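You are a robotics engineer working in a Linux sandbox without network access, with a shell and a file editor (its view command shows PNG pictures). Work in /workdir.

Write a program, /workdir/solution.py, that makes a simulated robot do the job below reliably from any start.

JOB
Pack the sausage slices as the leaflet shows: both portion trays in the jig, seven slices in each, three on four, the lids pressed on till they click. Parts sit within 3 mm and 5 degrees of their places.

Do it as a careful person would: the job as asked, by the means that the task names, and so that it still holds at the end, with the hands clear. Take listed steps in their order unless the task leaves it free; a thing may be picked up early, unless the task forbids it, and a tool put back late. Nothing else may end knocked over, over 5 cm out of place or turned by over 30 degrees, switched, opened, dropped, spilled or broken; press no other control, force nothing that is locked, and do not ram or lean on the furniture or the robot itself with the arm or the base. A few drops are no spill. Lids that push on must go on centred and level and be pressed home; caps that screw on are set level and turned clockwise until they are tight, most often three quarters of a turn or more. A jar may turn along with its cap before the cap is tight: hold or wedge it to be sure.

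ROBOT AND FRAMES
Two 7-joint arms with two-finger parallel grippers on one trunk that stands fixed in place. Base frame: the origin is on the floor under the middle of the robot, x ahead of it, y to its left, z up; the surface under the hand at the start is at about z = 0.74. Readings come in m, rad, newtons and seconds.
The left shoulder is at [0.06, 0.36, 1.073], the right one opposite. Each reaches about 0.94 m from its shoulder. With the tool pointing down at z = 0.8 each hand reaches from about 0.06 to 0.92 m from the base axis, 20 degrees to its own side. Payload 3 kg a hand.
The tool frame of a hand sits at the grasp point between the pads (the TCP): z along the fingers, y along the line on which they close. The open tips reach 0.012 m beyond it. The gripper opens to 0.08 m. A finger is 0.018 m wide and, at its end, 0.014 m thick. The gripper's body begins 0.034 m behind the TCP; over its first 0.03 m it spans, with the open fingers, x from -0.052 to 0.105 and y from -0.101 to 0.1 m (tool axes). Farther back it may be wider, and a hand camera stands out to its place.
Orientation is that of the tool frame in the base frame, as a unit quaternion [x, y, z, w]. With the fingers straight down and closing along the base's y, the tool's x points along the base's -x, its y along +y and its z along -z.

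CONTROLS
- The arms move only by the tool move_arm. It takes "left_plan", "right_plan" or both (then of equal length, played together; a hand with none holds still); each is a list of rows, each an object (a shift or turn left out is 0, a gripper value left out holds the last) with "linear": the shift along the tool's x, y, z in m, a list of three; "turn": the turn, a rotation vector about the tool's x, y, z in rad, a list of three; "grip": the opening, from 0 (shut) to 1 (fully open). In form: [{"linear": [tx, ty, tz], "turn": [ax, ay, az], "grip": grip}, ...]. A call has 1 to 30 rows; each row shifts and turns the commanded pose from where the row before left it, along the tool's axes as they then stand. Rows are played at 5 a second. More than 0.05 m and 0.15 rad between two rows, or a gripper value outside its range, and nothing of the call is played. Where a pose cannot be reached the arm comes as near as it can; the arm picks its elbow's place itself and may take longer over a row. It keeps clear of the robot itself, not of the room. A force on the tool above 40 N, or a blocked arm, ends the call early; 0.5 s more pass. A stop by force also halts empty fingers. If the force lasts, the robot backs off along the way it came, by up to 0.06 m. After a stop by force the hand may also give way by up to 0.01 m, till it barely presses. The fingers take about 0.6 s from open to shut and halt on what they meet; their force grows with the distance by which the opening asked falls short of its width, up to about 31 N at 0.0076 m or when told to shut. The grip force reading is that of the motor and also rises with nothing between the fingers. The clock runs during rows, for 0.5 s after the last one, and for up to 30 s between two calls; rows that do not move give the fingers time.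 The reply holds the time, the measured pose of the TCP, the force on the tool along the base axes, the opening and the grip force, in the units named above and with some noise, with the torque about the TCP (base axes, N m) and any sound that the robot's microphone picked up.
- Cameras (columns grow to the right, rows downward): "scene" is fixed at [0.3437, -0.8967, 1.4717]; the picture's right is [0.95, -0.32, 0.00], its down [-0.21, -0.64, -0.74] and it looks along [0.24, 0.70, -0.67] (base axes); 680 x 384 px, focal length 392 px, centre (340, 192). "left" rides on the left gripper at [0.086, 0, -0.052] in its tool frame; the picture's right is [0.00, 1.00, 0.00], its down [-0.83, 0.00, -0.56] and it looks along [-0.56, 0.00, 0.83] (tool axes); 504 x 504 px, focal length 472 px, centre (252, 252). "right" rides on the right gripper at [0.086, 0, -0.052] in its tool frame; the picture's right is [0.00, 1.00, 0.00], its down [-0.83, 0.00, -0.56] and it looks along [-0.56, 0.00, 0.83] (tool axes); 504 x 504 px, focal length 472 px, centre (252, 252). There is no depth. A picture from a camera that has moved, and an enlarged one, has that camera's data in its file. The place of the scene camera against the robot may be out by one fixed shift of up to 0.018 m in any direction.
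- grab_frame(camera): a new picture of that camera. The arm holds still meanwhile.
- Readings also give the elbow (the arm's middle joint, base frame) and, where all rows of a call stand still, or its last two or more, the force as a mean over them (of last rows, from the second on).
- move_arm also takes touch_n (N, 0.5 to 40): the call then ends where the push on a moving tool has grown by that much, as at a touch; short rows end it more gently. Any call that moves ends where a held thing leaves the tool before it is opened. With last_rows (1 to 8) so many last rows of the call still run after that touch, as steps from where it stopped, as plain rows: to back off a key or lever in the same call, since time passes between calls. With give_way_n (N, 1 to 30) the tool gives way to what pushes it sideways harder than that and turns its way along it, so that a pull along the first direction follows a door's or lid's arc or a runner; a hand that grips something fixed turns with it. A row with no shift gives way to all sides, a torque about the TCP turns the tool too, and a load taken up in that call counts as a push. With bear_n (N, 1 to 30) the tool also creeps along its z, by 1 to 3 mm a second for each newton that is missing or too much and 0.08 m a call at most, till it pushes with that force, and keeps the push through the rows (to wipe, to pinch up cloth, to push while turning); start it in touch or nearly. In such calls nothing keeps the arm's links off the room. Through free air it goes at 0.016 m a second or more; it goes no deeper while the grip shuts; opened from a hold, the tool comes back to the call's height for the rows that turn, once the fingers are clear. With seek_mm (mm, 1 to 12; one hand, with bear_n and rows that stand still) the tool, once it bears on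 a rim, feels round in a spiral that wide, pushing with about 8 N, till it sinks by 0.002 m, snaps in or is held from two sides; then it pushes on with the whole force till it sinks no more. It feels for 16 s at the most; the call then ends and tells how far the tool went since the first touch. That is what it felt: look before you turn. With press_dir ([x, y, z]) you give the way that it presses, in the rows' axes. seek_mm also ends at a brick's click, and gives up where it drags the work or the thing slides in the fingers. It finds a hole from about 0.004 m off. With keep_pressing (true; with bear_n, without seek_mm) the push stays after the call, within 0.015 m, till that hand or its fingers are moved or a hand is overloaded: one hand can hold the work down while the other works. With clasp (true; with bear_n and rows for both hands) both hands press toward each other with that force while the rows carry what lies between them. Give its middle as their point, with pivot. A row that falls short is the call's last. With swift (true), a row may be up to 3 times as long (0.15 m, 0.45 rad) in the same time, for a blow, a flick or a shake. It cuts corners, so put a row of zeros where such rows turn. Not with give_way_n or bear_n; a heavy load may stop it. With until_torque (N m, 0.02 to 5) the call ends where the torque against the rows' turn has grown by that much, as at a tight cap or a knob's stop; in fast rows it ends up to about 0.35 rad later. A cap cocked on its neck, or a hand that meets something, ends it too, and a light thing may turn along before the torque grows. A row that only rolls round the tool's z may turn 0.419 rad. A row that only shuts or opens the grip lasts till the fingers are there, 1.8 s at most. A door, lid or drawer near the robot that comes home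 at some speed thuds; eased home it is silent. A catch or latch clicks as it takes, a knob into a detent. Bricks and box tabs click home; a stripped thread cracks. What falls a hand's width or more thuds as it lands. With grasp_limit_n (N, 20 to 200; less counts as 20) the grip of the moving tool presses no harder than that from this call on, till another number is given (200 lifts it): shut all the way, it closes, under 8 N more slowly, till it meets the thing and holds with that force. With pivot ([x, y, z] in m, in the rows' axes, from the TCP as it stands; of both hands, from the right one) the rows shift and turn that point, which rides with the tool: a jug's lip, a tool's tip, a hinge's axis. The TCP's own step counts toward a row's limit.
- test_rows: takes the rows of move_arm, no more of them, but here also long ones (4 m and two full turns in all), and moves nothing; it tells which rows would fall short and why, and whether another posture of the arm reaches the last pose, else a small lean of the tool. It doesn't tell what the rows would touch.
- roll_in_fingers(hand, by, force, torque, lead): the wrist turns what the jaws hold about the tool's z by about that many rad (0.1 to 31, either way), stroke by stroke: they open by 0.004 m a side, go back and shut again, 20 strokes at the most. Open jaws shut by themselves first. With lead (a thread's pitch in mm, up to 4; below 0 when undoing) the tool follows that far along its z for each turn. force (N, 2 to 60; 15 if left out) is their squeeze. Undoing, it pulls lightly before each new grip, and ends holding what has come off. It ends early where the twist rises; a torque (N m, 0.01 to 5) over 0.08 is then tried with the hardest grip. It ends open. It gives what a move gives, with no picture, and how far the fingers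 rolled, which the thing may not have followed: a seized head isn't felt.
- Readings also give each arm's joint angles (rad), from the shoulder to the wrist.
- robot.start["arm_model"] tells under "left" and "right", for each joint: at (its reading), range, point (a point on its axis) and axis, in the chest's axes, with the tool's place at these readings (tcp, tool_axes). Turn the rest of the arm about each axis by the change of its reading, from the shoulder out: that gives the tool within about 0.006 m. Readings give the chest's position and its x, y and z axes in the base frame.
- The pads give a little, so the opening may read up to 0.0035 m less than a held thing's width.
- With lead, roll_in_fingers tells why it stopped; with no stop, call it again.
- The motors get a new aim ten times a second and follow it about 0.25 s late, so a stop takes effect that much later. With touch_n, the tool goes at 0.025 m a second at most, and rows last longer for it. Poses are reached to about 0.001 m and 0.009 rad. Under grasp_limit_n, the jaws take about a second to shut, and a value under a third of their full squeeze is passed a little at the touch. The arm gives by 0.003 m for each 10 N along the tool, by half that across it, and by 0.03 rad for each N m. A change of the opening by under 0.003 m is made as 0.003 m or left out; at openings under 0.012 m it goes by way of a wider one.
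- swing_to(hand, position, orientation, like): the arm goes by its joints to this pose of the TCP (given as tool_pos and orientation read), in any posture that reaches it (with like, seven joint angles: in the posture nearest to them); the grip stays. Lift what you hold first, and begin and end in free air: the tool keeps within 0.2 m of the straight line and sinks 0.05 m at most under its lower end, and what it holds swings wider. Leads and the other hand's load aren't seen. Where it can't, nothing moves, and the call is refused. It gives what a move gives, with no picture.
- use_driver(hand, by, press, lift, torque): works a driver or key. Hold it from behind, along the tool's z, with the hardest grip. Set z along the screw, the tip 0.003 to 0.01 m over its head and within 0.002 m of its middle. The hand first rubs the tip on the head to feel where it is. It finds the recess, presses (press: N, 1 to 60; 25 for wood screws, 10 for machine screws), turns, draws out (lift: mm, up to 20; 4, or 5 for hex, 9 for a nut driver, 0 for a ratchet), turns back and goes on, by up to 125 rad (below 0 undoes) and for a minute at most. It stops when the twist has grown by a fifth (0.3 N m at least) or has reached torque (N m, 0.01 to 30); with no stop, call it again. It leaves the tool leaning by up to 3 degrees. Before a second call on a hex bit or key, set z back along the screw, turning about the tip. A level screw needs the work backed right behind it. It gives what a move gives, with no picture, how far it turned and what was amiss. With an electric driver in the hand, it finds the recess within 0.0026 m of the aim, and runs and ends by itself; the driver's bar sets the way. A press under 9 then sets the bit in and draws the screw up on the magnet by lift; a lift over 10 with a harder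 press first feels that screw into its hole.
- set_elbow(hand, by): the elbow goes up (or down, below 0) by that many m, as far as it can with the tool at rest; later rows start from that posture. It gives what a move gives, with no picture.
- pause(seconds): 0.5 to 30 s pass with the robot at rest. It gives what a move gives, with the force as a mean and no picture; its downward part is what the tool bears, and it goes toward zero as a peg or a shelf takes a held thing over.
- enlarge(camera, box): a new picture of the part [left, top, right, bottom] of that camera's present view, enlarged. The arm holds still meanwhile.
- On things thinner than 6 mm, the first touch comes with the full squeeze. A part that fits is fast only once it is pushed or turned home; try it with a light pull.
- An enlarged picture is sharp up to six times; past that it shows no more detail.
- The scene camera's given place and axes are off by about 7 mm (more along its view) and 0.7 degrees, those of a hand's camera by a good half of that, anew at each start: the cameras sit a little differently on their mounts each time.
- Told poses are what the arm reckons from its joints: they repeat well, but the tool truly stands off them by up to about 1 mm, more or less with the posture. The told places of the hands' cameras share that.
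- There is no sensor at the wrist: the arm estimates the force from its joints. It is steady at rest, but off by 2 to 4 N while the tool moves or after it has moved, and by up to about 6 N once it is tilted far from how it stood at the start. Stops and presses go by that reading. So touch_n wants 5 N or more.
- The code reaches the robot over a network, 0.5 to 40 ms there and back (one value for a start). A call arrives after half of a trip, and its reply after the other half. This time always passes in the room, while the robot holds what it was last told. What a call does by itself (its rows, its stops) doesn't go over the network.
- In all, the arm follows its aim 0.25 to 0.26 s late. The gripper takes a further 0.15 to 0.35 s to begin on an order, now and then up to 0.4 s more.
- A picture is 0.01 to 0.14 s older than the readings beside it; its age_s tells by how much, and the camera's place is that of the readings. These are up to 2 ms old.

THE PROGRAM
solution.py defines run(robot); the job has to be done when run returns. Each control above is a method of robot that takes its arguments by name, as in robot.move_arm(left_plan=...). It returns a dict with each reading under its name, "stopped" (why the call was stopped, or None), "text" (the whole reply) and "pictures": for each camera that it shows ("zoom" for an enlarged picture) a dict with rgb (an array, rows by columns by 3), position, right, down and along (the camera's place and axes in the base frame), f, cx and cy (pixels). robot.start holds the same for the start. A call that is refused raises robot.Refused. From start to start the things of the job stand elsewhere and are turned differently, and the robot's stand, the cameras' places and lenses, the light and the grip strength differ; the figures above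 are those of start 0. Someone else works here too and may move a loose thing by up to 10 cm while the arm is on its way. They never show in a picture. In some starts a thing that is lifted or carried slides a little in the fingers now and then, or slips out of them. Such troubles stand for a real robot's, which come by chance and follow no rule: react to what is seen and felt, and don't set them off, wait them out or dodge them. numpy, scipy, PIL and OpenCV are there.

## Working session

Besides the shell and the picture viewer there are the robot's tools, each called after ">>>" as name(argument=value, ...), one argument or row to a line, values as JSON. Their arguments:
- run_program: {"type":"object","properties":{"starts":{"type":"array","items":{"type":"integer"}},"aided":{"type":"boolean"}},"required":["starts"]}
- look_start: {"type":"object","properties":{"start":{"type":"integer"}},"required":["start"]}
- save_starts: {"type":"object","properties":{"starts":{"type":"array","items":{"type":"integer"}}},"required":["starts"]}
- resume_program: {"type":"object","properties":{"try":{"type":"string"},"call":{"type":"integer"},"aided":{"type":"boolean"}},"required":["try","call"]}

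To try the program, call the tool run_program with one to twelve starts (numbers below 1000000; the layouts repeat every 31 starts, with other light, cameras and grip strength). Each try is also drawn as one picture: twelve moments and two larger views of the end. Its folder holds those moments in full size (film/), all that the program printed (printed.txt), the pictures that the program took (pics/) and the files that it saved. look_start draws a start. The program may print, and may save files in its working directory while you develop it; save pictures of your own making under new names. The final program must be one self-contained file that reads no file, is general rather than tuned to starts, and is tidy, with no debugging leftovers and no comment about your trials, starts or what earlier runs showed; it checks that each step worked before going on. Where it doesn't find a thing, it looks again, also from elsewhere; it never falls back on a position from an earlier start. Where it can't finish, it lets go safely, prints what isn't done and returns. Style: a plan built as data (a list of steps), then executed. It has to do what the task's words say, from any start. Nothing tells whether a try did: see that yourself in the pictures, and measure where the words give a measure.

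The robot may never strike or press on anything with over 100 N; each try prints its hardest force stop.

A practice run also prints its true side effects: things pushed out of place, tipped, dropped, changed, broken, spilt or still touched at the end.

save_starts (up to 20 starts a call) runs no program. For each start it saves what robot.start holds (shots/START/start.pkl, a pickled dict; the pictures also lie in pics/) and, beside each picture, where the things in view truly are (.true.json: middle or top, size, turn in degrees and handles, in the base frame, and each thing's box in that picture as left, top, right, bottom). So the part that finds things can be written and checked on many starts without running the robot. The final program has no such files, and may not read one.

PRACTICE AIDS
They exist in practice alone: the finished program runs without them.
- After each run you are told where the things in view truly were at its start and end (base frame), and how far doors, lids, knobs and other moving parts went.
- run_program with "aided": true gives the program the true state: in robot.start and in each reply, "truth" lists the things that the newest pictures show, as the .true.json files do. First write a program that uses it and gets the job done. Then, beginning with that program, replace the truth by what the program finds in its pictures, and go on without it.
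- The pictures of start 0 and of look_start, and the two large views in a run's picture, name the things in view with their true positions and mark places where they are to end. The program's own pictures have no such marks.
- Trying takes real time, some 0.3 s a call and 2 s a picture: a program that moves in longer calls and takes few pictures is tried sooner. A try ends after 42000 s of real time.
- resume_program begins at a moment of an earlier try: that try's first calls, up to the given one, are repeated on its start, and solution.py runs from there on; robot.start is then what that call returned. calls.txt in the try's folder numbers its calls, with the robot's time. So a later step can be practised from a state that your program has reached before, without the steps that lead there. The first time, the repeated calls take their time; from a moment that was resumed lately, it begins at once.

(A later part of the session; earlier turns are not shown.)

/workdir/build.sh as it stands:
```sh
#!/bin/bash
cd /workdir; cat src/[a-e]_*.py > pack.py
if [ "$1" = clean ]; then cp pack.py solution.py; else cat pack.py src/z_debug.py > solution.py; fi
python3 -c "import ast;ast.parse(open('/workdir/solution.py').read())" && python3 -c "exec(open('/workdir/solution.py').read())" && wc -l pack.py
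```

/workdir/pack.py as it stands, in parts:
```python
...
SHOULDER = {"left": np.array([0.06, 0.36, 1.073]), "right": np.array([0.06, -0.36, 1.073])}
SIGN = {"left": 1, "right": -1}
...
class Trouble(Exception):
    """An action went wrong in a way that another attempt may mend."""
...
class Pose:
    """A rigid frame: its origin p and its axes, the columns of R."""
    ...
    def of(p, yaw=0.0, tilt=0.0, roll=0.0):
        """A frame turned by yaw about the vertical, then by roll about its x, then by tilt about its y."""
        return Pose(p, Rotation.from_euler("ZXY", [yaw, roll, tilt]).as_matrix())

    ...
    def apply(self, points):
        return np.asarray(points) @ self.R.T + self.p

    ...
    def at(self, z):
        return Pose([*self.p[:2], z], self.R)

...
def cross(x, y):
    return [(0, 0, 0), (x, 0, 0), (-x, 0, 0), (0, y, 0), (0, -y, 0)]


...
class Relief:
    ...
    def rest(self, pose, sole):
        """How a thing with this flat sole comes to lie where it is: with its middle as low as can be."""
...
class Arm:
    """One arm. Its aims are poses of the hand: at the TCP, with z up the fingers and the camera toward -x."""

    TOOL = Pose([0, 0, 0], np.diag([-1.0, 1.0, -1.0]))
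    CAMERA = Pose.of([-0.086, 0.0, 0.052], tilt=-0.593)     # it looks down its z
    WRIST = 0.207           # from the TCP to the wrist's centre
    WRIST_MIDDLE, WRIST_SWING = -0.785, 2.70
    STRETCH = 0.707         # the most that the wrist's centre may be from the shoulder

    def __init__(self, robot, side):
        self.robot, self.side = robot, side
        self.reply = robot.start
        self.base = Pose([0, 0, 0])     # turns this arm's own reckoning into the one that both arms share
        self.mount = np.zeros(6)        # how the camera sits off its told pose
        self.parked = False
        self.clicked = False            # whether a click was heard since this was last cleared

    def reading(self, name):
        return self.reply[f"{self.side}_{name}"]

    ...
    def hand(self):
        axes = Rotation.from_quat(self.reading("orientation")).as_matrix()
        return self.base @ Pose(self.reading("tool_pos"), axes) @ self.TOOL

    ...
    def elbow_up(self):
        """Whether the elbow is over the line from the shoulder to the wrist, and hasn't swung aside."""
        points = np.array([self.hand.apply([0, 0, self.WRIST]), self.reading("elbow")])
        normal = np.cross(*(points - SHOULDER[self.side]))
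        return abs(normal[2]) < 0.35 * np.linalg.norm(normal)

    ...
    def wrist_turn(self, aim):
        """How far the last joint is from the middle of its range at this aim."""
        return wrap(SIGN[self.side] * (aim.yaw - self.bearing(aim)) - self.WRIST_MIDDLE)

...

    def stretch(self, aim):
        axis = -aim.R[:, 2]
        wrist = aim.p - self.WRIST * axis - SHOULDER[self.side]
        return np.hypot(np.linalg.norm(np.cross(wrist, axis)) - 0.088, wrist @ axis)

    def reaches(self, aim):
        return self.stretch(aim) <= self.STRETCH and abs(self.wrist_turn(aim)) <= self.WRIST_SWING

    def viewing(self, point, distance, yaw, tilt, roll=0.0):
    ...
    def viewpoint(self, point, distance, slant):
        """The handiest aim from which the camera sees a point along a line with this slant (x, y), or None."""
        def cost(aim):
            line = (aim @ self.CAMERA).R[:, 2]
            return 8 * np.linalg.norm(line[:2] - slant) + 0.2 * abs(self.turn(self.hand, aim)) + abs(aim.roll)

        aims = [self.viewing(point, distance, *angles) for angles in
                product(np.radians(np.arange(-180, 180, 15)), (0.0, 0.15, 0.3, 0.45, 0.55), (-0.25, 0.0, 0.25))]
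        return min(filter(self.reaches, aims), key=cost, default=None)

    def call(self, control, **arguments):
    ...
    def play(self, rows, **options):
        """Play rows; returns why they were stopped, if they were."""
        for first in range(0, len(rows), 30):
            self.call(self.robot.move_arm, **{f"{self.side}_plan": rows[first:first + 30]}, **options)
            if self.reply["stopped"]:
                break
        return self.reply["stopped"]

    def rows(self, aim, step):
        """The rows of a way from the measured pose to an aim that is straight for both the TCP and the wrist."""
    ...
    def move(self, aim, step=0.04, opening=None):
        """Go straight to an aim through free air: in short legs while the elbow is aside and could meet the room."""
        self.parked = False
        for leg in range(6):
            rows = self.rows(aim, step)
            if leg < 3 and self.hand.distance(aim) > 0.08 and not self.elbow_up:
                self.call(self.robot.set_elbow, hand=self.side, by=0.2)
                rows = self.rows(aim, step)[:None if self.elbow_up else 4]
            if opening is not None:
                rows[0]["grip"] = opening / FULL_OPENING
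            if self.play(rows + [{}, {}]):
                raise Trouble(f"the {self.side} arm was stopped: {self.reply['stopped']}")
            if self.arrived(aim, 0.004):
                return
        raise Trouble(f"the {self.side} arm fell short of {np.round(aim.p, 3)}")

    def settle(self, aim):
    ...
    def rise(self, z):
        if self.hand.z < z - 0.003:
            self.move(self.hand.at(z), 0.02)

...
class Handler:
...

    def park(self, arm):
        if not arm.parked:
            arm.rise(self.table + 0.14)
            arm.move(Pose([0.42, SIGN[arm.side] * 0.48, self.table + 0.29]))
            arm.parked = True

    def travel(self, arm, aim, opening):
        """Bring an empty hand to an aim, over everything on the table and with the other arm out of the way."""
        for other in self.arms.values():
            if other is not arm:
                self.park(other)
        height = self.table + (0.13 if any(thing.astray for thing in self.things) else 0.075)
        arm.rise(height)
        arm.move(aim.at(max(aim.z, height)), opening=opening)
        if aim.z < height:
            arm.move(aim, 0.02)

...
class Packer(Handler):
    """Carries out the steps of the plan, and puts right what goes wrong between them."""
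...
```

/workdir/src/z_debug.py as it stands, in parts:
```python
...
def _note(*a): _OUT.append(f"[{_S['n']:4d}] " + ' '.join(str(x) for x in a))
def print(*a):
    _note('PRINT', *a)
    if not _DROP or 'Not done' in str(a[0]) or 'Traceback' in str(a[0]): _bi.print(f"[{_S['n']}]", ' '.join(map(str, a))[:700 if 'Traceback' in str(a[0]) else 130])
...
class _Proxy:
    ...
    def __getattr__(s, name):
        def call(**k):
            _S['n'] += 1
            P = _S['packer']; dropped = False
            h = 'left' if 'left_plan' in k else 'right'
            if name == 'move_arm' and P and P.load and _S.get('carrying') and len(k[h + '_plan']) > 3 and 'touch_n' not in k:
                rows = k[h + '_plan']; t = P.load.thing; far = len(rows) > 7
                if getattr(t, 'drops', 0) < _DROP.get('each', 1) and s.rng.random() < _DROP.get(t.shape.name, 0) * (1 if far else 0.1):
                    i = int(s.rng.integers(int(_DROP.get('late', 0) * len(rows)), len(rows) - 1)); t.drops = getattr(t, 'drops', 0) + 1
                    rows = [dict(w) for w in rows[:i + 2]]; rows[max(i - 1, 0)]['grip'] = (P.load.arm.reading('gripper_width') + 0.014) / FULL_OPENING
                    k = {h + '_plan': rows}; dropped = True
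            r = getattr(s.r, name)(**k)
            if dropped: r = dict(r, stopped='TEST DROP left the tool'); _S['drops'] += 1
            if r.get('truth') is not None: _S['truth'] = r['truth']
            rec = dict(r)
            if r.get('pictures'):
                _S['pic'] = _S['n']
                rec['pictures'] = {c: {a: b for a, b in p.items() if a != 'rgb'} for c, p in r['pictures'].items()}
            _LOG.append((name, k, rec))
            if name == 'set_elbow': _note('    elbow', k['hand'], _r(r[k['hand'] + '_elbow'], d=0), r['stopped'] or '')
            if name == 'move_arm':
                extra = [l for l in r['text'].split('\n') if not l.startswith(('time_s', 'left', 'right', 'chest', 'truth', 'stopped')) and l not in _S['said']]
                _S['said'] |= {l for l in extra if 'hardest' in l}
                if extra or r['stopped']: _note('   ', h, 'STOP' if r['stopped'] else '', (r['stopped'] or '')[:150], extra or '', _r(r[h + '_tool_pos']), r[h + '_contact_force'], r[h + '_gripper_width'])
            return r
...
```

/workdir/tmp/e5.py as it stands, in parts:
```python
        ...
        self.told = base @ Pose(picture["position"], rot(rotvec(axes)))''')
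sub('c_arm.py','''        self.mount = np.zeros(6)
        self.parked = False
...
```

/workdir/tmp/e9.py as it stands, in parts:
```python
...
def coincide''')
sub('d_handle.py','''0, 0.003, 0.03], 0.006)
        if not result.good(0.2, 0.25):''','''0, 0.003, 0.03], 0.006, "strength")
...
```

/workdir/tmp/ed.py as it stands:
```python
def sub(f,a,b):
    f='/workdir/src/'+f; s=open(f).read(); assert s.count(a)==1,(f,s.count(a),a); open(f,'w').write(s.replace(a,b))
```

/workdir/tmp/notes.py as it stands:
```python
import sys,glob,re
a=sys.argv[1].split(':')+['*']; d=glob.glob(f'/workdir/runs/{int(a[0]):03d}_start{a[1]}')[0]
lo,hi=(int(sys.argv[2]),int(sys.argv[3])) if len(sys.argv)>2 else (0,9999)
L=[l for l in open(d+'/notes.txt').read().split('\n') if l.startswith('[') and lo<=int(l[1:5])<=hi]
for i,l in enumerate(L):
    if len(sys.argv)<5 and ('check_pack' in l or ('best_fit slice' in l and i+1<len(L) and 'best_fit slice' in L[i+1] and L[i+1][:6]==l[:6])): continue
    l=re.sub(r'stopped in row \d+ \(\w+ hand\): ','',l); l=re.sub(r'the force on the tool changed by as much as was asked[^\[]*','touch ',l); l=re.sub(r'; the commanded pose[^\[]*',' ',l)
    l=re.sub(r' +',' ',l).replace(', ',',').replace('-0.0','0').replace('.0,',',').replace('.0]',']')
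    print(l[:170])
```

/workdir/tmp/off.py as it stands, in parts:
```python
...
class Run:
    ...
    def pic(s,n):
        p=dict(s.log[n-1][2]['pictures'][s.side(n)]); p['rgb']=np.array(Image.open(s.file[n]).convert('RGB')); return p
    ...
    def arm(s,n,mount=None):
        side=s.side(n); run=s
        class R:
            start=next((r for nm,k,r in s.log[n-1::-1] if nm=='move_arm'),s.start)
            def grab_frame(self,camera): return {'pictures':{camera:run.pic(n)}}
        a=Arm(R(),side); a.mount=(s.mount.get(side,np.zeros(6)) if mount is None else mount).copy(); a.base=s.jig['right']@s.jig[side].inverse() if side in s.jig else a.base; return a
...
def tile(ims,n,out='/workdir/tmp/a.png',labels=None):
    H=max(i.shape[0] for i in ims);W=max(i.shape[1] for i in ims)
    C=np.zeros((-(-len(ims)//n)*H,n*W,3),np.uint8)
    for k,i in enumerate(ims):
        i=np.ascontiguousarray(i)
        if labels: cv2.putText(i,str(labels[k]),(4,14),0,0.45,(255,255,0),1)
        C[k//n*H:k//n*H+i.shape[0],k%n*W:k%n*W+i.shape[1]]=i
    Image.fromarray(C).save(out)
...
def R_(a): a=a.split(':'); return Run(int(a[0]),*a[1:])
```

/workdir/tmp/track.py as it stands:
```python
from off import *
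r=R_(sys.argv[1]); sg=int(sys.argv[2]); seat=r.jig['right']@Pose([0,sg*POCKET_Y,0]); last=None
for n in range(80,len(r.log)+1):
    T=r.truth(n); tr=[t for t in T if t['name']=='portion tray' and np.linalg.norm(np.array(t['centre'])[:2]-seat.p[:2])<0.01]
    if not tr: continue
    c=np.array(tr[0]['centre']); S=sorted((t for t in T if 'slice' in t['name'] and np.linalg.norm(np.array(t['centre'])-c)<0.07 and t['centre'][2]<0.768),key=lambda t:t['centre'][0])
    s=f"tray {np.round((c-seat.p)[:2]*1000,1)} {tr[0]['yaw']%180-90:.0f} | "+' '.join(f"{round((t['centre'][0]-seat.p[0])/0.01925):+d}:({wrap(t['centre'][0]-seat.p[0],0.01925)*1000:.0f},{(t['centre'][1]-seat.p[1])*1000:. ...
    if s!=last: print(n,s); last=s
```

```bash
cd /workdir/tmp && cat > jn.py <<'E'
from off import *
r=R_(sys.argv[1])
for n in range(int(sys.argv[2]),int(sys.argv[3])+1):
    nm,k,rep=r.log[n-1]
    if nm=='grab_frame': continue
    h=k.get('hand') or ('left' if 'left_plan' in k else 'right')
    a=Arm(type('R',(),dict(start=rep)),h); H=a.hand
    ex=[l for l in rep['text'].split('\n') if not l.startswith(('time_s','left','right','chest','truth','stopped','stops so'))]
    print(n,nm[:4],h[0],len(k.get(h+'_plan',[])),np.round(H.p,3),np.round(np.degrees([H.yaw,H.tilt,H.roll])),np.round(rep[h+'_joint angles'],2),f"wt {a.wrist_turn(H):.2f} el",np.round(rep[h+'_elbow'],2),(rep['stopped'] or '')[:60],str(ex)[:250] if ex else '')
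if len(sys.argv)>4:
    for h in ('right','left'): print([j['range'] for j in r.start['arm_model'][h]['joints']] if 'joints' in r.start['arm_model'][h] else r.start['arm_model'][h])
E
python3 jn.py 26:12 791 814 | cut -c1-330; echo; python3 jn.py 26:13 720 737 | cut -c1-330;  python3 jn.py 26:13 765 768 1 | cut -c1-330
```

```text
791 move r 15 [ 0.594 -0.132  0.894] [60. 26.  0.] [ 0.72  0.55 -0.28  1.76 -0.11  1.23 -0.54] wt 0.14 el [ 0.25 -0.22  1.3 ]  
793 move r 11 [ 0.428 -0.418  0.92 ] [60. 31.  0.] [ 0.52 -0.1  -0.5   2.6  -0.6   1.04 -0.6 ] wt -0.42 el [ 0.11 -0.37  1.4 ]  
795 move r 15 [ 0.41  -0.449  0.816] [-3. -0.  0.] [ 0.3   0.1  -0.48  2.83  0.23  0.22 -0.37] wt 0.58 el [ 0.17 -0.37  1.38]  
796 move r 3 [ 0.41  -0.448  0.796] [-2. -0. -0.] [ 0.3   0.2  -0.43  2.81  0.46  0.17 -0.53] wt 0.58 el [ 0.2  -0.35  1.37]  
798 move r 6 [ 0.41  -0.448  0.871] [-2. -0. -0.] [ 0.39 -0.15 -0.7   2.85 -0.25  0.42 -0.03] wt 0.58 el [ 0.09 -0.4   1.39]  
799 move r 7 [ 0.442 -0.449  0.995] [-0. 32.  0.] [ 0.44 -0.04 -0.62  2.28 -0.11  1.45 -0.12] wt 0.56 el [ 0.13 -0.38  1.39]  
801 move r 7 [ 0.398 -0.514  0.988] [15. 17. 14.] [ 0.37 -0.26 -0.78  2.46 -0.17  1.27 -0.57] wt 0.09 el [ 0.06 -0.42  1.39]  
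803 move r 9 [ 0.397 -0.383  0.99 ] [-15.  17. -14.] [ 0.37 -0.33 -0.36  2.58 -0.26  1.25  0.48] wt 0.97 el [ 0.04 -0.4   1.4 ]  
805 move r 26 [ 0.472 -0.427  0.989] [135.  17.  14.] [ 0.64 -0.36 -0.68  2.61 -0.79  0.93 -1.88] wt -1.73 el [ 0.05 -0.43  1.39]  
807 move r 6 [ 0.379 -0.385  0.932] [135.  29.   3.] [ 0.55 -0.65 -0.65  3.03 -1.33  0.76 -1.35] wt -1.64 el [-0.03 -0.48  1.36]  
808 move r 3 [ 0.379 -0.385  0.932] [135.  29.   3.] [ 0.55 -0.65 -0.65  3.03 -1.33  0.76 -1.35] wt -1.64 el [-0.03 -0.48  1.36]  
809 move r 3 [ 0.379 -0.385  0.932] [135.  29.   3.] [ 0.55 -0.65 -0.65  3.03 -1.33  0.76 -1.35] wt -1.64 el [-0.03 -0.48  1.36]  
810 move r 3 [ 0.379 -0.385  0.932] [135.  29.   3.] [ 0.55 -0.65 -0.65  3.03 -1.33  0.76 -1.35] wt -1.64 el [-0.03 -0.48  1.36]  
811 move r 3 [ 0.379 -0.385  0.932] [135.  29.   3.] [ 0.55 -0.65 -0.65  3.03 -1.33  0.76 -1.35] wt -1.64 el [-0.03 -0.48  1.36]  
812 move r 3 [ 0.379 -0.385  0.932] [135.  29.   3.] [ 0.55 -0.65 -0.65  3.03 -1.33  0.76 -1.35] wt -1.64 el [-0.03 -0.48  1.36]  
813 move r 3 [ 0.379 -0.385  0.932] [135.  29.   3.] [ 0.55 -0.65 -0.65  3.03 -1.33  0.76 -1.35] wt -1.64 el [-0.03 -0.48  1.36]  
814 move r 3 [ 0.379 -0.385  0.932] [135.  29.   3.] [ 0.55 -0.65 -0.65  3.03 -1.33  0.76 -1.35] wt -1.64 el [-0.03 -0.48  1.36]  

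720 move r 19 [ 0.634 -0.054  0.825] [179.   0.   0.] [ 0.29  0.66  0.22  1.81 -0.22  0.7  -2.49] wt -1.85 el [ 0.3  -0.27  1.27]  
721 move r 10 [ 0.634 -0.053  0.789] [179.  -0.  -0.] [ 0.32  0.73  0.18  1.79 -0.2   0.64 -2.5 ] wt -1.85 el [ 0.31 -0.26  1.25]  
722 move r 9 [ 0.635 -0.054  0.781] [179.  -0.   0.] [ 0.32  0.74  0.18  1.78 -0.21  0.63 -2.5 ] wt -1.85 el [ 0.32 -0.26  1.25] stopped in row 7 (right hand): the force on the tool changed 
723 move r 1 [ 0.632 -0.053  0.781] [180.   0.  -0.] [ 0.32  0.74  0.18  1.79 -0.21  0.63 -2.51] wt -1.86 el [ 0.31 -0.26  1.25]  
724 move r 4 [ 0.633 -0.053  0.814] [180.  -0.   0.] [ 0.3   0.68  0.2   1.81 -0.2   0.68 -2.52] wt -1.86 el [ 0.3  -0.27  1.27]  
725 move r 7 [ 0.595 -0.054  0.89 ] [-180.   31.    0.] [ 0.84  0.4  -0.38  2.19 -0.93  0.15 -1.73] wt -1.84 el [ 0.21 -0.24  1.33]  
727 move r 16 [ 0.556 -0.589  0.922] [165.  32.  -0.] [ 0.05  0.39 -0.76  2.19 -1.78 -0.46 -1.55] wt -2.53 el [ 0.24 -0.41  1.34]  
729 move r 20 [ 0.572 -0.593  0.867] [118.  11. -12.] [-0.35  0.61 -0.17  1.7  -2.85 -0.57  0.41] wt -1.70 el [ 0.29 -0.46  1.28]  
730 move r 11 [ 0.572 -0.593  0.863] [115.  10. -12.] [-0.33  0.62 -0.19  1.7  -2.83 -0.57  0.45] wt -1.64 el [ 0.29 -0.46  1.28]  
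731 move r 11 [ 0.571 -0.593  0.859] [112.  10. -12.] [-0.32  0.64 -0.21  1.7  -2.82 -0.57  0.49] wt -1.60 el [ 0.29 -0.46  1.28]  
732 move r 11 [ 0.571 -0.59   0.832] [ 92.   6. -12.] [-0.27  0.7  -0.24  1.66 -2.84 -0.57  0.87] wt -1.25 el [ 0.31 -0.45  1.26]  
733 move r 8 [ 0.571 -0.59   0.831] [ 91.   6. -12.] [-0.26  0.7  -0.25  1.67 -2.84 -0.57  0.88] wt -1.23 el [ 0.31 -0.45  1.26]  
734 move r 8 [ 0.57  -0.59   0.829] [ 90.   5. -12.] [-0.26  0.71 -0.25  1.66 -2.83 -0.57  0.9 ] wt -1.21 el [ 0.31 -0.45  1.26]  
735 move r 6 [ 0.571 -0.586  0.839] [ 91.   9. -11.] [-0.15  0.7  -0.34  1.67 -2.88 -0.57  0.98] wt -1.21 el [ 0.31 -0.43  1.26]  
736 move r 6 [ 0.571 -0.585  0.844] [ 91.  11. -11.] [-0.1   0.69 -0.38  1.69 -2.88 -0.57  1.  ] wt -1.21 el [ 0.32 -0.42  1.27]  
737 move r 6 [ 0.571 -0.582  0.848] [ 91.  12. -11.] [-0.04  0.69 -0.44  1.7  -2.87 -0.57  1.01] wt -1.21 el [ 0.32 -0.41  1.27]  
765 move r 3 [ 0.571 -0.576  0.872] [ 91.  18. -10.] [ 0.17  0.69 -0.64  1.73 -2.88 -0.57  1.08] wt -1.21 el [ 0.32 -0.36  1.28]  
766 move r 3 [ 0.571 -0.576  0.875] [ 91.  18. -10.] [ 0.18  0.68 -0.64  1.73 -2.88 -0.58  1.08] wt -1.21 el [ 0.32 -0.36  1.28]  
767 move r 3 [ 0.57  -0.575  0.88 ] [ 92.  18. -11.] [ 0.18  0.66 -0.64  1.74 -2.88 -0.57  1.06] wt -1.22 el [ 0.31 -0.36  1.28]  
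768 move r 18 [ 0.569 -0.575  0.882] [ 91.  18. -11.] [ 0.19  0.66 -0.65  1.75 -2.88 -0.57  1.07] wt -1.21 el [ 0.31 -0.36  1.28]  
{'at': [0.00663, -0.12287, 0.00942, 2.37382, 0.00105, 0.89099, 0.01414], 'range': [[-2.86234, 2.86234], [-1.72788, 1.72788], [-2.86234, 2.86234], [0.10472, 3.03687], [-2.86234, 2.86234], [-0.57596, 3.12414], [-3.64774, 2.07694]], 'point': [[0.06, -0.36, 0.0], [0.06, -0.36, 0.0], [0.0213, -0.3603, 0.3136], [0.1031, -0.3589, 0.323
{'at': [0.3646, -0.01152, 0.09442, 2.12232, 0.00332, 1.03009, 0.45902], 'range': [[-2.86234, 2.86234], [-1.72788, 1.72788], [-2.86234, 2.86234], [0.10472, 3.03687], [-2.86234, 2.86234], [-0.57596, 3.12414], [-3.64774, 2.07694]], 'point': [[0.06, 0.36, 0.0], [0.06, 0.36, 0.0], [0.0566, 0.3613, 0.316], [0.1305, 0.3248, 0.3169], [0
```

```bash
cd /workdir/tmp && cat > kin.py <<'E'
from off import *
def bend(a,aim):
    axis=-aim.R[:,2]; wrist=aim.p-0.207*axis-SHOULDER[a.side]; out=wrist[:2]/np.linalg.norm(wrist[:2])
    t=np.arctan2(axis[:2]@out,-axis[2])      # tool's angle from straight down, outward positive
    w=np.array([np.linalg.norm(wrist[:2])-0.088*np.cos(t),wrist[2]-0.088*np.sin(t)]); d=np.linalg.norm(w)
    f=np.arctan2(w[0],-w[1])-np.arccos(np.clip((d*d+0.3928**2-0.3266**2)/(2*d*0.3928),-1,1))-0.2116
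    return f-t
if __name__=='__main__':
  D=[]
  for run in ('24:5','24:7','24:8','25:6','25:9','25:10','25:11','26:11','26:12','26:13','26:14'):
    r=R_(run)
    for n,(nm,k,rep) in enumerate(r.log,1):
        if nm!='move_arm' or (run=='26:13' and n>727): continue
        h='left' if 'left_plan' in k else 'right'; a=Arm(type('R',(),dict(start=rep)),h); H=a.hand; q=rep[h+'_joint angles']
        look=n<len(r.log) and r.log[n][0]=='grab_frame' and H.z>0.86
        D.append([a.stretch(H),bend(a,H),q[3],q[4],q[5],SIGN[h]*q[6],a.wrist_turn(H),look,H.z,*H.p[:2],np.degrees(H.lean)])
  D=np.array(D); np.save('kin.npy',D)
  for lo,hi in ((0,.2),(.2,.21),(.21,.22),(.22,.24),(.24,.26),(.26,.3)):
    m=(D[:,0]>=lo)&(D[:,0]<hi)
    if m.any(): print('stretch',lo,hi,m.sum(),'looks',int(D[m,7].sum()),'J4',D[m,2].min(),D[m,2].max())
  for lo,hi in ((-1,-.2),(-.2,0),(0,.1),(.1,.2),(.2,.3),(.3,.4),(.4,.5),(.5,.7),(.7,1),(1,3)):
    m=(D[:,1]>=lo)&(D[:,1]<hi)
    if m.any(): print('bend',lo,hi,m.sum(),'looks',int(D[m,7].sum()),'J6',np.percentile(D[m,4],[0,50,100]).round(2),'|J5|',np.percentile(abs(D[m,3]),[50,90,100]).round(2))
E
python3 kin.py
```

```text
stretch 0 0.2 24 looks 0 J4 3.03 3.032
stretch 0.21 0.22 1 looks 1 J4 2.913 2.913
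stretch 0.24 0.26 1 looks 1 J4 2.719 2.719
stretch 0.26 0.3 25 looks 2 J4 2.768 2.847
bend -1 -0.2 5 looks 5 J6 [-0.23 -0.22 -0.  ] |J5| [0.95 1.43 1.68]
bend -0.2 0 31 looks 31 J6 [-0.46 -0.02  0.3 ] |J5| [0.99 1.5  1.78]
bend 0 0.1 53 looks 26 J6 [0.06 0.1  0.4 ] |J5| [0.55 1.1  1.24]
bend 0.1 0.2 86 looks 36 J6 [0.12 0.19 0.52] |J5| [0.36 0.94 1.18]
bend 0.2 0.3 168 looks 14 J6 [0.21 0.29 0.76] |J5| [0.37 1.33 1.33]
bend 0.3 0.4 578 looks 23 J6 [0.3  0.38 0.74] |J5| [0.24 0.58 1.08]
bend 0.4 0.5 1053 looks 22 J6 [0.4  0.47 0.78] |J5| [0.18 0.46 1.09]
bend 0.5 0.7 2235 looks 62 J6 [0.5  0.63 0.97] |J5| [0.16 0.46 1.08]
bend 0.7 1 2977 looks 197 J6 [0.7  0.88 1.14] |J5| [0.22 0.51 0.94]
bend 1 3 1309 looks 1015 J6 [0.98 1.38 1.9 ] |J5| [0.22 0.5  0.85]
```

```bash
cd /workdir/tmp && python3 - <<'E'
from ed import sub
sub('c_arm.py','''    STRETCH = 0.707         # the most that the wrist's centre may be from the shoulder
''','''    FOLD, STRETCH = 0.235, 0.707            # how near to the shoulder the wrist may be, and how far from it
    UPPER_ARM, FOREARM = 0.327, 0.393
''')
sub('c_arm.py','''        self.clicked = False            # whether a click was heard since this was last cleared
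''','''        self.stuck = False              # whether it couldn't follow a move
        self.clicked = False            # whether a click was heard since this was last cleared
''')
sub('c_arm.py','''    def stretch(self, aim):
        axis = -aim.R[:, 2]
        wrist = aim.p - self.WRIST * axis - SHOULDER[self.side]
        return np.hypot(np.linalg.norm(np.cross(wrist, axis)) - 0.088, wrist @ axis)

    def reaches(self, aim):
        return self.stretch(aim) <= self.STRETCH and abs(self.wrist_turn(aim)) <= self.WRIST_SWING
''','''    def wrist(self, aim):
        """The way from the shoulder to the wrist's hinge, which stands off the tool's axis."""
        centre, axis = aim.apply([0, 0, self.WRIST]) - SHOULDER[self.side], aim.R[:, 2]
        across = centre - (centre @ axis) * axis
        return centre - 0.088 * across / np.linalg.norm(across)

    def stretch(self, aim):
        return np.linalg.norm(self.wrist(aim))

    def bend(self, aim):
        """The angle from the forearm down to the tool, with the elbow up. Near zero the wrist is apt to flip."""
        (*way, z), length = self.wrist(aim), self.stretch(aim)
        corner = np.arccos(np.clip((length ** 2 + self.FOREARM ** 2 - self.UPPER_ARM ** 2)
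                                   / (2 * length * self.FOREARM), -1, 1))
        forearm = np.arctan2(np.hypot(*way), -z) - corner - 0.212
        return forearm + np.arctan2(aim.R[:2, 2] @ way / np.hypot(*way), aim.R[2, 2])

    def reaches(self, aim, with_ease=False):
        fold, bend = (0.28, 0.5) if with_ease else (self.FOLD, 0.0)
        return (abs(self.wrist_turn(aim)) <= self.WRIST_SWING and fold <= self.stretch(aim) <= self.STRETCH
                and self.bend(aim) >= bend)
''')
sub('c_arm.py','''        points = np.array([self.hand.apply([0, 0, self.WRIST]), self.reading("elbow")])
        normal = np.cross(*(points - SHOULDER[self.side]))
''','''        normal = np.cross(self.wrist(self.hand), self.reading("elbow") - SHOULDER[self.side])
''')
sub('c_arm.py','''        return min(filter(self.reaches, aims), key=cost, default=None)
''','''        return next((aim for aim in sorted(aims, key=cost) if self.reaches(aim, with_ease=True)), None)
''')
sub('c_arm.py','''        self.parked = False
        for leg in range(6):
''','''        start, self.parked = self.hand, False
        for leg in range(6):
''')
sub('c_arm.py','''        raise Trouble(f"the {self.side} arm fell short of {np.round(aim.p, 3)}")
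''','''        self.stuck = True
        self.play(self.rows(start, step) + [{}, {}])
        raise Trouble(f"the {self.side} arm fell short of {np.round(aim.p, 3)}")

    def untangle(self, rest):
        """If the arm got stuck or its wrist has flipped, go up and swing to a resting pose in a plain posture."""
        if self.stuck or abs(self.reading("joint angles")[4]) > 1.5:
            self.play(self.rows(self.hand.at(max(self.hand.z, rest.z - 0.06)), 0.02) + [{}, {}])
            if self.hand.z > rest.z - 0.15:
                self.call(self.robot.swing_to, hand=self.side, position=rest.p.tolist(),
                          orientation=Rotation.from_matrix((rest @ self.TOOL).R).as_quat().tolist(),
                          like=list(self.robot.start[f"{self.side}_joint angles"]))
            self.stuck = False
''')
sub('d_handle.py','''    def park(self, arm):
        if not arm.parked:
            arm.rise(self.table + 0.14)
            arm.move(Pose([0.42, SIGN[arm.side] * 0.48, self.table + 0.29]))
''','''    def rest(self, arm):
        return Pose([0.42, SIGN[arm.side] * 0.48, self.table + 0.29])

    def park(self, arm):
        if not arm.parked:
            arm.untangle(self.rest(arm))
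            arm.rise(self.table + 0.14)
            arm.move(self.rest(arm))
''')
sub('d_handle.py','''        height = self.table + (0.13 if''','''        arm.untangle(self.rest(arm))
        height = self.table + (0.13 if''')
sub('d_handle.py','''        arm.rise(height)
        arm.move(aim.at(max(height, arm.hand.z)), 0.03)
''','''        arm.untangle(self.rest(arm))
        arm.rise(height)
        arm.move(aim.at(max(height, arm.hand.z)), 0.03)
''')
sub('z_debug.py',"""            if name == 'set_elbow':""","""            if name == 'swing_to': _note('    SWING', k['hand'], r[k['hand'] + '_joint angles'], r['stopped'] or '')
            if name == 'set_elbow':""")
E
cd /workdir && ./build.sh && cd tmp && python3 - <<'E'
from off import *
import kin
r=R_('26:12'); E=[]
for nm,k,rep in r.log[::7]:
    if nm=='move_arm':
        h='left' if 'left_plan' in k else 'right'; a=Arm(type('R',(),dict(start=rep)),h); E.append([a.bend(a.hand)-kin.bend(a,a.hand), a.bend(a.hand)-rep[h+'_joint angles'][5]])
print(np.abs(E).max(0),np.abs(E).mean(0))
t=time.time(); print(a.viewpoint([0.383,-0.40,0.76],0.25,(0,0)).p, time.time()-t)
# coverage of viewpoints
for h in ('right','left'):
    a=Arm(type('R',(),dict(start=r.start)),h)
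    for x in (0.34,0.4,0.6,0.8,0.9):
        print(h,x,[ (lambda v: None if v is None else round(float(np.linalg.norm((v@a.CAMERA).R[:2,2])),2))(a.viewpoint([x,SIGN[h]*y,0.76],0.22,(0,0))) for y in (-0.2,0,0.2,0.36,0.5,0.65)])
    break
E
cd /workdir; cat pack.py > solution.py; cat >> solution.py <<'E'


def run(robot):
    P = Packer(robot); arm = P.arms['right']; P.arms['left'].parked = True
    print(arm.reading('joint angles'), arm.hand.p)
    try:
        arm.move(Pose.of([0.589, -0.599, 0.815], np.radians(20)))
    except Trouble as t:
        print(t)
    print(arm.reading('joint angles'), arm.hand.p)
    P.travel(arm, Pose.of([0.589, -0.599, 0.815], np.radians(20)), 0.062)
    print(arm.reading('joint angles'), arm.hand.p)
    arm.rise(0.92)
    try:
        arm.move(Pose.of([0.358, -0.376, 0.92], np.radians(135), 0.55))
    except Trouble as t:
        print(t)
    print(arm.reading('joint angles'), arm.hand.p)
    P.travel(arm, Pose.of([0.37, -0.36, 0.80], np.radians(80)), 0.062)
    print(arm.reading('joint angles'), arm.hand.p)
    P.park(arm)
E
```

```text
1339 pack.py
[0.0073 0.5219] [0.002  0.0433]
[ 0.3922 -0.3658  0.9205] 0.01922297477722168
right 0.34 [0.04, 0.04, 0.04, 0.04, 0.04, 0.04]
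right 0.4 [0.04, 0.04, 0.04, 0.04, 0.04, 0.04]
right 0.6 [0.04, 0.04, 0.04, 0.04, 0.04, 0.04]
right 0.8 [0.25, 0.04, 0.04, 0.04, 0.04, 0.04]
right 0.9 [None, 0.04, 0.04, 0.04, 0.04, 0.04]
```

>>> resume_program(
  try="026_start13",
  call=728,
  aided=true,
)

```text
start 13: the program ran to its end; ended at 1400 s after 24 calls; force stops 0; side effects: none; picture: runs/027_start13/film.png
truly, at the start (base frame, m): portion tray middle [0.561, 0.098, 0.756], turned -81.0 degrees; frozen sausage slice middle [0.821, 0.295, 0.749], turned -1.0 degrees; frozen sausage slice middle [0.816, 0.234, 0.749], turned 177.0 degrees; frozen sausage slice middle [0.825, 0.173, 0.749], turned 4.0 degrees; frozen sausage slice middle [0.824, 0.112, 0.749], turned -177.0 degrees; frozen sausage slice middle [0.824, 0.051, 0.749], turned 4.0 degrees; frozen sausage slice middle [0.829, -0.01, 0.749], turned 177.0 degrees; frozen sausage slice middle [0.829, -0.071, 0.749], turned -3.0 degrees; portion tray middle [0.645, -0.386, 0.756], turned 8.0 degrees; frozen sausage slice middle [0.822, -0.194, 0.749], turned 5.0 degrees; frozen sausage slice middle [0.821, -0.255, 0.749], turned -175.0 degrees; frozen sausage slice middle [0.823, -0.316, 0.749], turned 1.0 degrees; frozen sausage slice middle [0.832, -0.377, 0.749], turned -179.0 degrees; frozen sausage slice middle [0.83, -0.438, 0.749], turned -2.0 degrees; frozen sausage slice middle [0.835, -0.498, 0.749], turned -178.0 degrees; frozen sausage slice middle [0.831, -0.56, 0.749], turned 4.0 degrees
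truly, at the end (base frame, m): portion tray middle [0.632, -0.054, 0.76], turned -90.0 degrees; frozen sausage slice middle [0.631, -0.205, 0.764], turned -90.0 degrees; frozen sausage slice middle [0.69, -0.053, 0.753], turned -90.0 degrees; frozen sausage slice middle [0.613, -0.053, 0.753], turned -90.0 degrees; frozen sausage slice middle [0.594, -0.205, 0.764], turned -91.0 degrees; frozen sausage slice middle [0.593, -0.054, 0.764], turned -91.0 degrees; frozen sausage slice middle [0.632, -0.054, 0.764], turned -90.0 degrees; frozen sausage slice middle [0.669, -0.054, 0.764], turned -90.0 degrees; portion tray middle [0.632, -0.206, 0.76], turned 90.0 degrees; frozen sausage slice middle [0.69, -0.206, 0.753], turned -90.0 degrees; frozen sausage slice middle [0.651, -0.206, 0.753], turned -90.0 degrees; frozen sausage slice middle [0.67, -0.206, 0.764], turned -90.0 degrees; tray lid middle [0.633, 0.283, 0.751], turned -161.0 degrees; tray lid middle [0.589, -0.599, 0.751], turned -22.0 degrees
[0.051, 0.389, -0.764, 2.194, -1.782, -0.459, -1.552] [ 0.5564 -0.5893  0.9218]
the right arm fell short of [ 0.589 -0.599  0.815]
[-0.641, 0.323, 0.073, 2.044, -2.606, -0.283, -0.792] [ 0.5559 -0.5889  0.9219]
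[0.063, 0.569, -0.475, 2.082, 0.447, 0.586, -1.073] [ 0.5888 -0.6005  0.8154]
the right arm fell short of [ 0.358 -0.376  0.92 ]
[0.37, 0.429, -0.827, 2.084, 0.436, 0.805, -1.072] [ 0.5881 -0.6009  0.9186]
[0.712, 0.101, -0.562, 2.96, 0.513, 0.105, -1.754] [ 0.3697 -0.3605  0.8002]
```

```bash
cd /workdir && ./build.sh && cd tmp && python3 notes.py 26:11 865 1060 | grep -vE "grasp|pinch|best_fit slice" | cut -c1-150
```

```text
1339 pack.py
[ 865] stray lid 5s [591,-511,760] [-88,0,0] 
[ 867] measure tray moved [1,1.6,0] 0.1 seen 1.00 sup 0.84 ERR [0.3,2.9,0.2] 0.1 tilt 0/0
[ 867] set_lid right
[ 869] measure lid moved [-1.1,0.7,0] 0.0 seen 1.00 sup 0.99 
[ 872] measure lid moved [0.2,1.7,0] -0.5 seen 1.00 sup 0.51 
[ 878] in hand
[ 879] best_fit lid moved [6.5,-0.2,0] 0.2 seen 0.36 sup 0.65 
[ 884] right STOP touch [627,-150.6,798.2] [-1.2,-1.5,1.3] 0.0433
[ 888] measure lid moved [1.6,3.1,1] -1.3 seen 1.00 sup 0.97 
[ 888] PRINT set_lid right: the lid doesn't lie centred on its tray
[ 888] rescue lid
[ 896] stray lid 5s [633,-147,792] [-1,0,0] 
[ 904] set_down
[ 911] rescue lid
[ 920] stray lid 5s [589,-509,760] [-89,0,0] 
[ 923] measure tray moved [2.5,-1.8,0] -0.1 seen 1.00 sup 0.95 ERR [1.9,-0.5,0.2] -0.1 tilt 0/0
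[ 925] measure tray moved [2.1,-1.5,0] -0.1 seen 1.00 sup 0.99 ERR [2.4,-0.2,0.2] -0.2 tilt 0/0
[ 925] set_lid right
[ 927] measure lid moved [0.3,-1.7,0] -0.2 seen 1.00 sup 0.91 
[ 930] measure lid moved [-1.4,-2,0] -0.3 seen 1.00 sup 0.63 
[ 936] in hand
[ 937] best_fit lid moved [3.3,-0.8,0] 0 seen 0.36 sup 0.63 
[ 945] measure lid moved [-1,2.1,-0.5] 0.1 seen 1.00 sup 0.97 
[ 945] press_lid right
[ 947] right STOP touch [633.6,-154,805.2] [-0.8,-2,2.6] 0.0151
[ 956] right ['heard: snap'] [634.8,-153.6,804] [-3.5,-3.5,18.3] 0.0151
[ 958] set_lid left
[ 961] elbow left [-24,395,1387] 
[ 963] measure lid moved [0.2,0,0] 0 seen 1.00 sup 0.96 
[ 966] measure lid moved [-1.4,0.7,0] 0.0 seen 1.00 sup 0.87 
[ 971] in hand
[ 972] best_fit lid moved [-1.3,0.2,-0.1] 0.1 seen 0.34 sup 1.00 
[ 975] left STOP touch [634.3,-4.6,799.5] [-2.3,1.8,1.3] 0.0433
[ 979] measure lid moved [-3.7,2.8,0.4] 0.4 seen 1.00 sup 1.00 
[ 979] PRINT set_lid left: the lid doesn't lie centred on its tray
[ 979] rescue lid
[ 987] stray lid 5s [630,0,793] [0,0,0] 
[ 992] set_down
[ 994] left STOP TEST DROP left the tool [609,297.6,826.3] [-3.1,0.5,1] 0.0573
[ 994] PRINT set_lid left: the left arm was stopped: TEST DROP left the tool
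[ 996] rescue lid
[1005] stray lid 5s [611,260,761] [-24,0,0] 
[1007] measure tray moved [-0.9,0.5,0] 0 seen 1.00 sup 0.98 ERR [0.5,1.7,0.2] 0 tilt 0/0
[1007] DRAG [593,-1,763] [-1.3,1.3,0] 0.1
[1010] left STOP touch [591.7,-3.2,780.7] [-2,1.3,2.2] 0.0151
[1014] measure tray moved [-1.1,0.7,0] 0.0 seen 1.00 sup 0.98 ERR [0.3,2,0.2] 0 tilt 0/0
[1014] DRAG [631,-1,763] [-0.8,1.3,0] 1.6
[1019] left STOP touch [630.8,-3.2,780.8] [-0.3,0.6,1.6] 0.0153
[1023] measure tray moved [-1.1,0.5,0] 0 seen 1.00 sup 0.99 ERR [0.3,1.8,0.2] -0.1 tilt 0/0
[1023] set_lid left
[1025] measure lid moved [-0.1,0.1,0] 0.0 seen 1.00 sup 0.92 
[1028] measure lid moved [-0.8,0.2,0] 0.0 seen 1.00 sup 0.78 
[1033] in hand
[1034] best_fit lid moved [-0.6,0.1,0.1] -0.1 seen 0.34 sup 0.96 
[1041] measure lid moved [0.4,0.1,0.4] 0.5 seen 1.00 sup 1.00 
[1041] press_lid left
[1044] left STOP touch [629.5,-2.8,805.6] [-2.1,0.8,0.9] 0.0151
[1056] left ['heard: snap'] [631.1,-4.1,804.2] [-4.9,3.1,18.5] 0.0151
[1058] centre_pack right
```

```bash
cd /workdir/tmp && python3 - <<'E'
from off import *
r=R_('26:11'); ims=[]
for n in (872,879,888,937,972,979):
    ims.append(r.pic(n)['rgb'])
tile(ims,3,labels=(872,879,888,937,972,979))
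E
python3 track.py 26:11 -1 | awk '$1>866 && $1<960' | cut -c1-40; python3 track.py 26:11 1 | awk '$1>800 && $1<1060' | cut -c1-40; python3 jn.py 26:11 876 886 | cut -c1-60;  python3 jn.py 26:11 970 977 | cut -c1-60; python3 jn.py 26:11 1034 1039 | cut -c1-60
```

```text
900 tray [ 0.7 -1.3] 0 | -3:(1,-1) -2:(1
901 tray [ 0.7 -1.3] 0 | -3:(1,-1) -2:(1
902 tray [ 0.7 -1.3] 0 | -3:(1,-1) -2:(0
903 tray [ 0.7 -1.3] 0 | -3:(1,-1) -2:(1
905 tray [-0.3 -1.3] 0 | -3:(1,-1) -2:(0
941 tray [-1.3 -1.3] 0 | -3:(0,-1) -2:(-
948 tray [-1.3 -1.3] 0 | -3:(0,-1) -2:(0
950 tray [-1.3 -1.3] 0 | -3:(0,-1) -2:(0
951 tray [-0.3 -1.3] 0 | -3:(0,-1) -2:(0
952 tray [-0.3 -1.3] 0 | -3:(0,-1) -2:(0
953 tray [-0.3 -1.3] 0 | -3:(1,-1) -2:(0
954 tray [-0.3 -1.3] 0 | -3:(1,-1) -2:(0
955 tray [-0.3 -1.3] 0 | -3:(1,-1) -2:(1
956 tray [-0.3 -1.3] 0 | -3:(1,-1) -2:(1
957 tray [-0.3 -1.3] 0 | -3:(0,-1) -2:(0
811 tray [ 0.6 -1.3] 0 | -3:(0,-2) -2:(1
975 tray [ 0.6 -2.3] 0 | -3:(0,-2) -2:(1
976 tray [-1.4 -1.3] 0 | -3:(0,-2) -2:(1
993 tray [-1.4 -1.3] 0 | -3:(0,-2) -2:(0
1010 tray [-1.4 -1.3] 0 | -3:(0,-2) -2:(
1011 tray [-1.4 -1.3] 0 | -3:(0,-2) -2:(
1012 tray [-1.4 -1.3] 0 | -3:(0,-2) -2:(
1019 tray [-1.4 -1.3] 0 | -3:(0,-2) -2:(
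1020 tray [-1.4 -1.3] 0 | -3:(0,-2) -2:(
1044 tray [-1.4 -1.3] 0 | -3:(0,-3) -2:(
1046 tray [-1.4 -1.3] 0 | -3:(0,-3) -2:(
1048 tray [-1.4 -1.3] 0 | -3:(0,-3) -2:(
1049 tray [-0.4 -2.3] 0 | -3:(0,-3) -2:(
1051 tray [-0.4 -2.3] 0 | -3:(0,-4) -2:(
1052 tray [-0.4 -2.3] 0 | -3:(1,-4) -2:(
1053 tray [-0.4 -2.3] 0 | -3:(1,-4) -2:(
1054 tray [-0.4 -2.3] 0 | -3:(1,-4) -2:(
1055 tray [ 0.6 -3.3] 0 | -3:(1,-4) -2:(
1057 tray [-1.4 -1.3] 0 | -3:(0,-3) -2:(
876 move r 2 [ 0.59  -0.51   0.763] [-88.  -0.   0.] [ 0.02 
877 move r 5 [ 0.59  -0.51   0.811] [-88.  -0.   0.] [ 0.06 
878 move r 15 [ 0.634 -0.151  0.81 ] [ 0. -0.  0.] [ 0.3   0
880 move r 3 [ 0.627 -0.151  0.81 ] [ 0. -0.  0.] [ 0.31  0.
881 move r 3 [ 0.626 -0.15   0.81 ] [-0. -0.  0.] [ 0.3   0.
882 move r 3 [ 0.626 -0.151  0.81 ] [ 0. -0.  0.] [ 0.31  0.
883 move r 2 [ 0.626 -0.15   0.805] [ 0. -0.  0.] [ 0.3   0.
884 move r 6 [ 0.627 -0.151  0.798] [-0. -0.  0.] [ 0.31  0.
885 move r 1 [ 0.627 -0.151  0.798] [-0.  0.  0.] [ 0.31  0.
886 move r 6 [ 0.626 -0.151  0.87 ] [-0.  0.  0.] [ 0.3   0.
970 move l 6 [0.604 0.387 0.827] [-35.   0.   0.] [ 0.08  0.
971 move l 16 [ 0.632 -0.005  0.828] [-0. -0. -0.] [ 0.69  0
973 move l 3 [ 0.634 -0.004  0.828] [-0.  0.  0.] [ 0.69  0.
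974 move l 6 [ 0.634 -0.004  0.804] [-0.  0.  0.] [ 0.68  0.
975 move l 5 [ 0.634 -0.005  0.8  ] [-0.  0.  0.] [ 0.68  0.
976 move l 1 [ 0.634 -0.005  0.8  ] [-0.  0.  0.] [ 0.68  0.
977 move l 6 [ 0.634 -0.005  0.87 ] [-0.  0.  0.] [ 0.69  0.
1035 move l 3 [ 0.63  -0.002  0.827] [ 0. -0.  0.] [ 0.7   0
1036 move l 6 [ 0.63  -0.002  0.804] [-0. -0. -0.] [ 0.69  0
1037 move l 5 [ 0.63  -0.002  0.794] [-0. -0. -0.] [ 0.69  0
1038 move l 1 [ 0.63  -0.002  0.794] [ 0.  0. -0.] [ 0.69  0
1039 move l 6 [ 0.629 -0.002  0.87 ] [ 0.  0. -0.] [ 0.7   0
```

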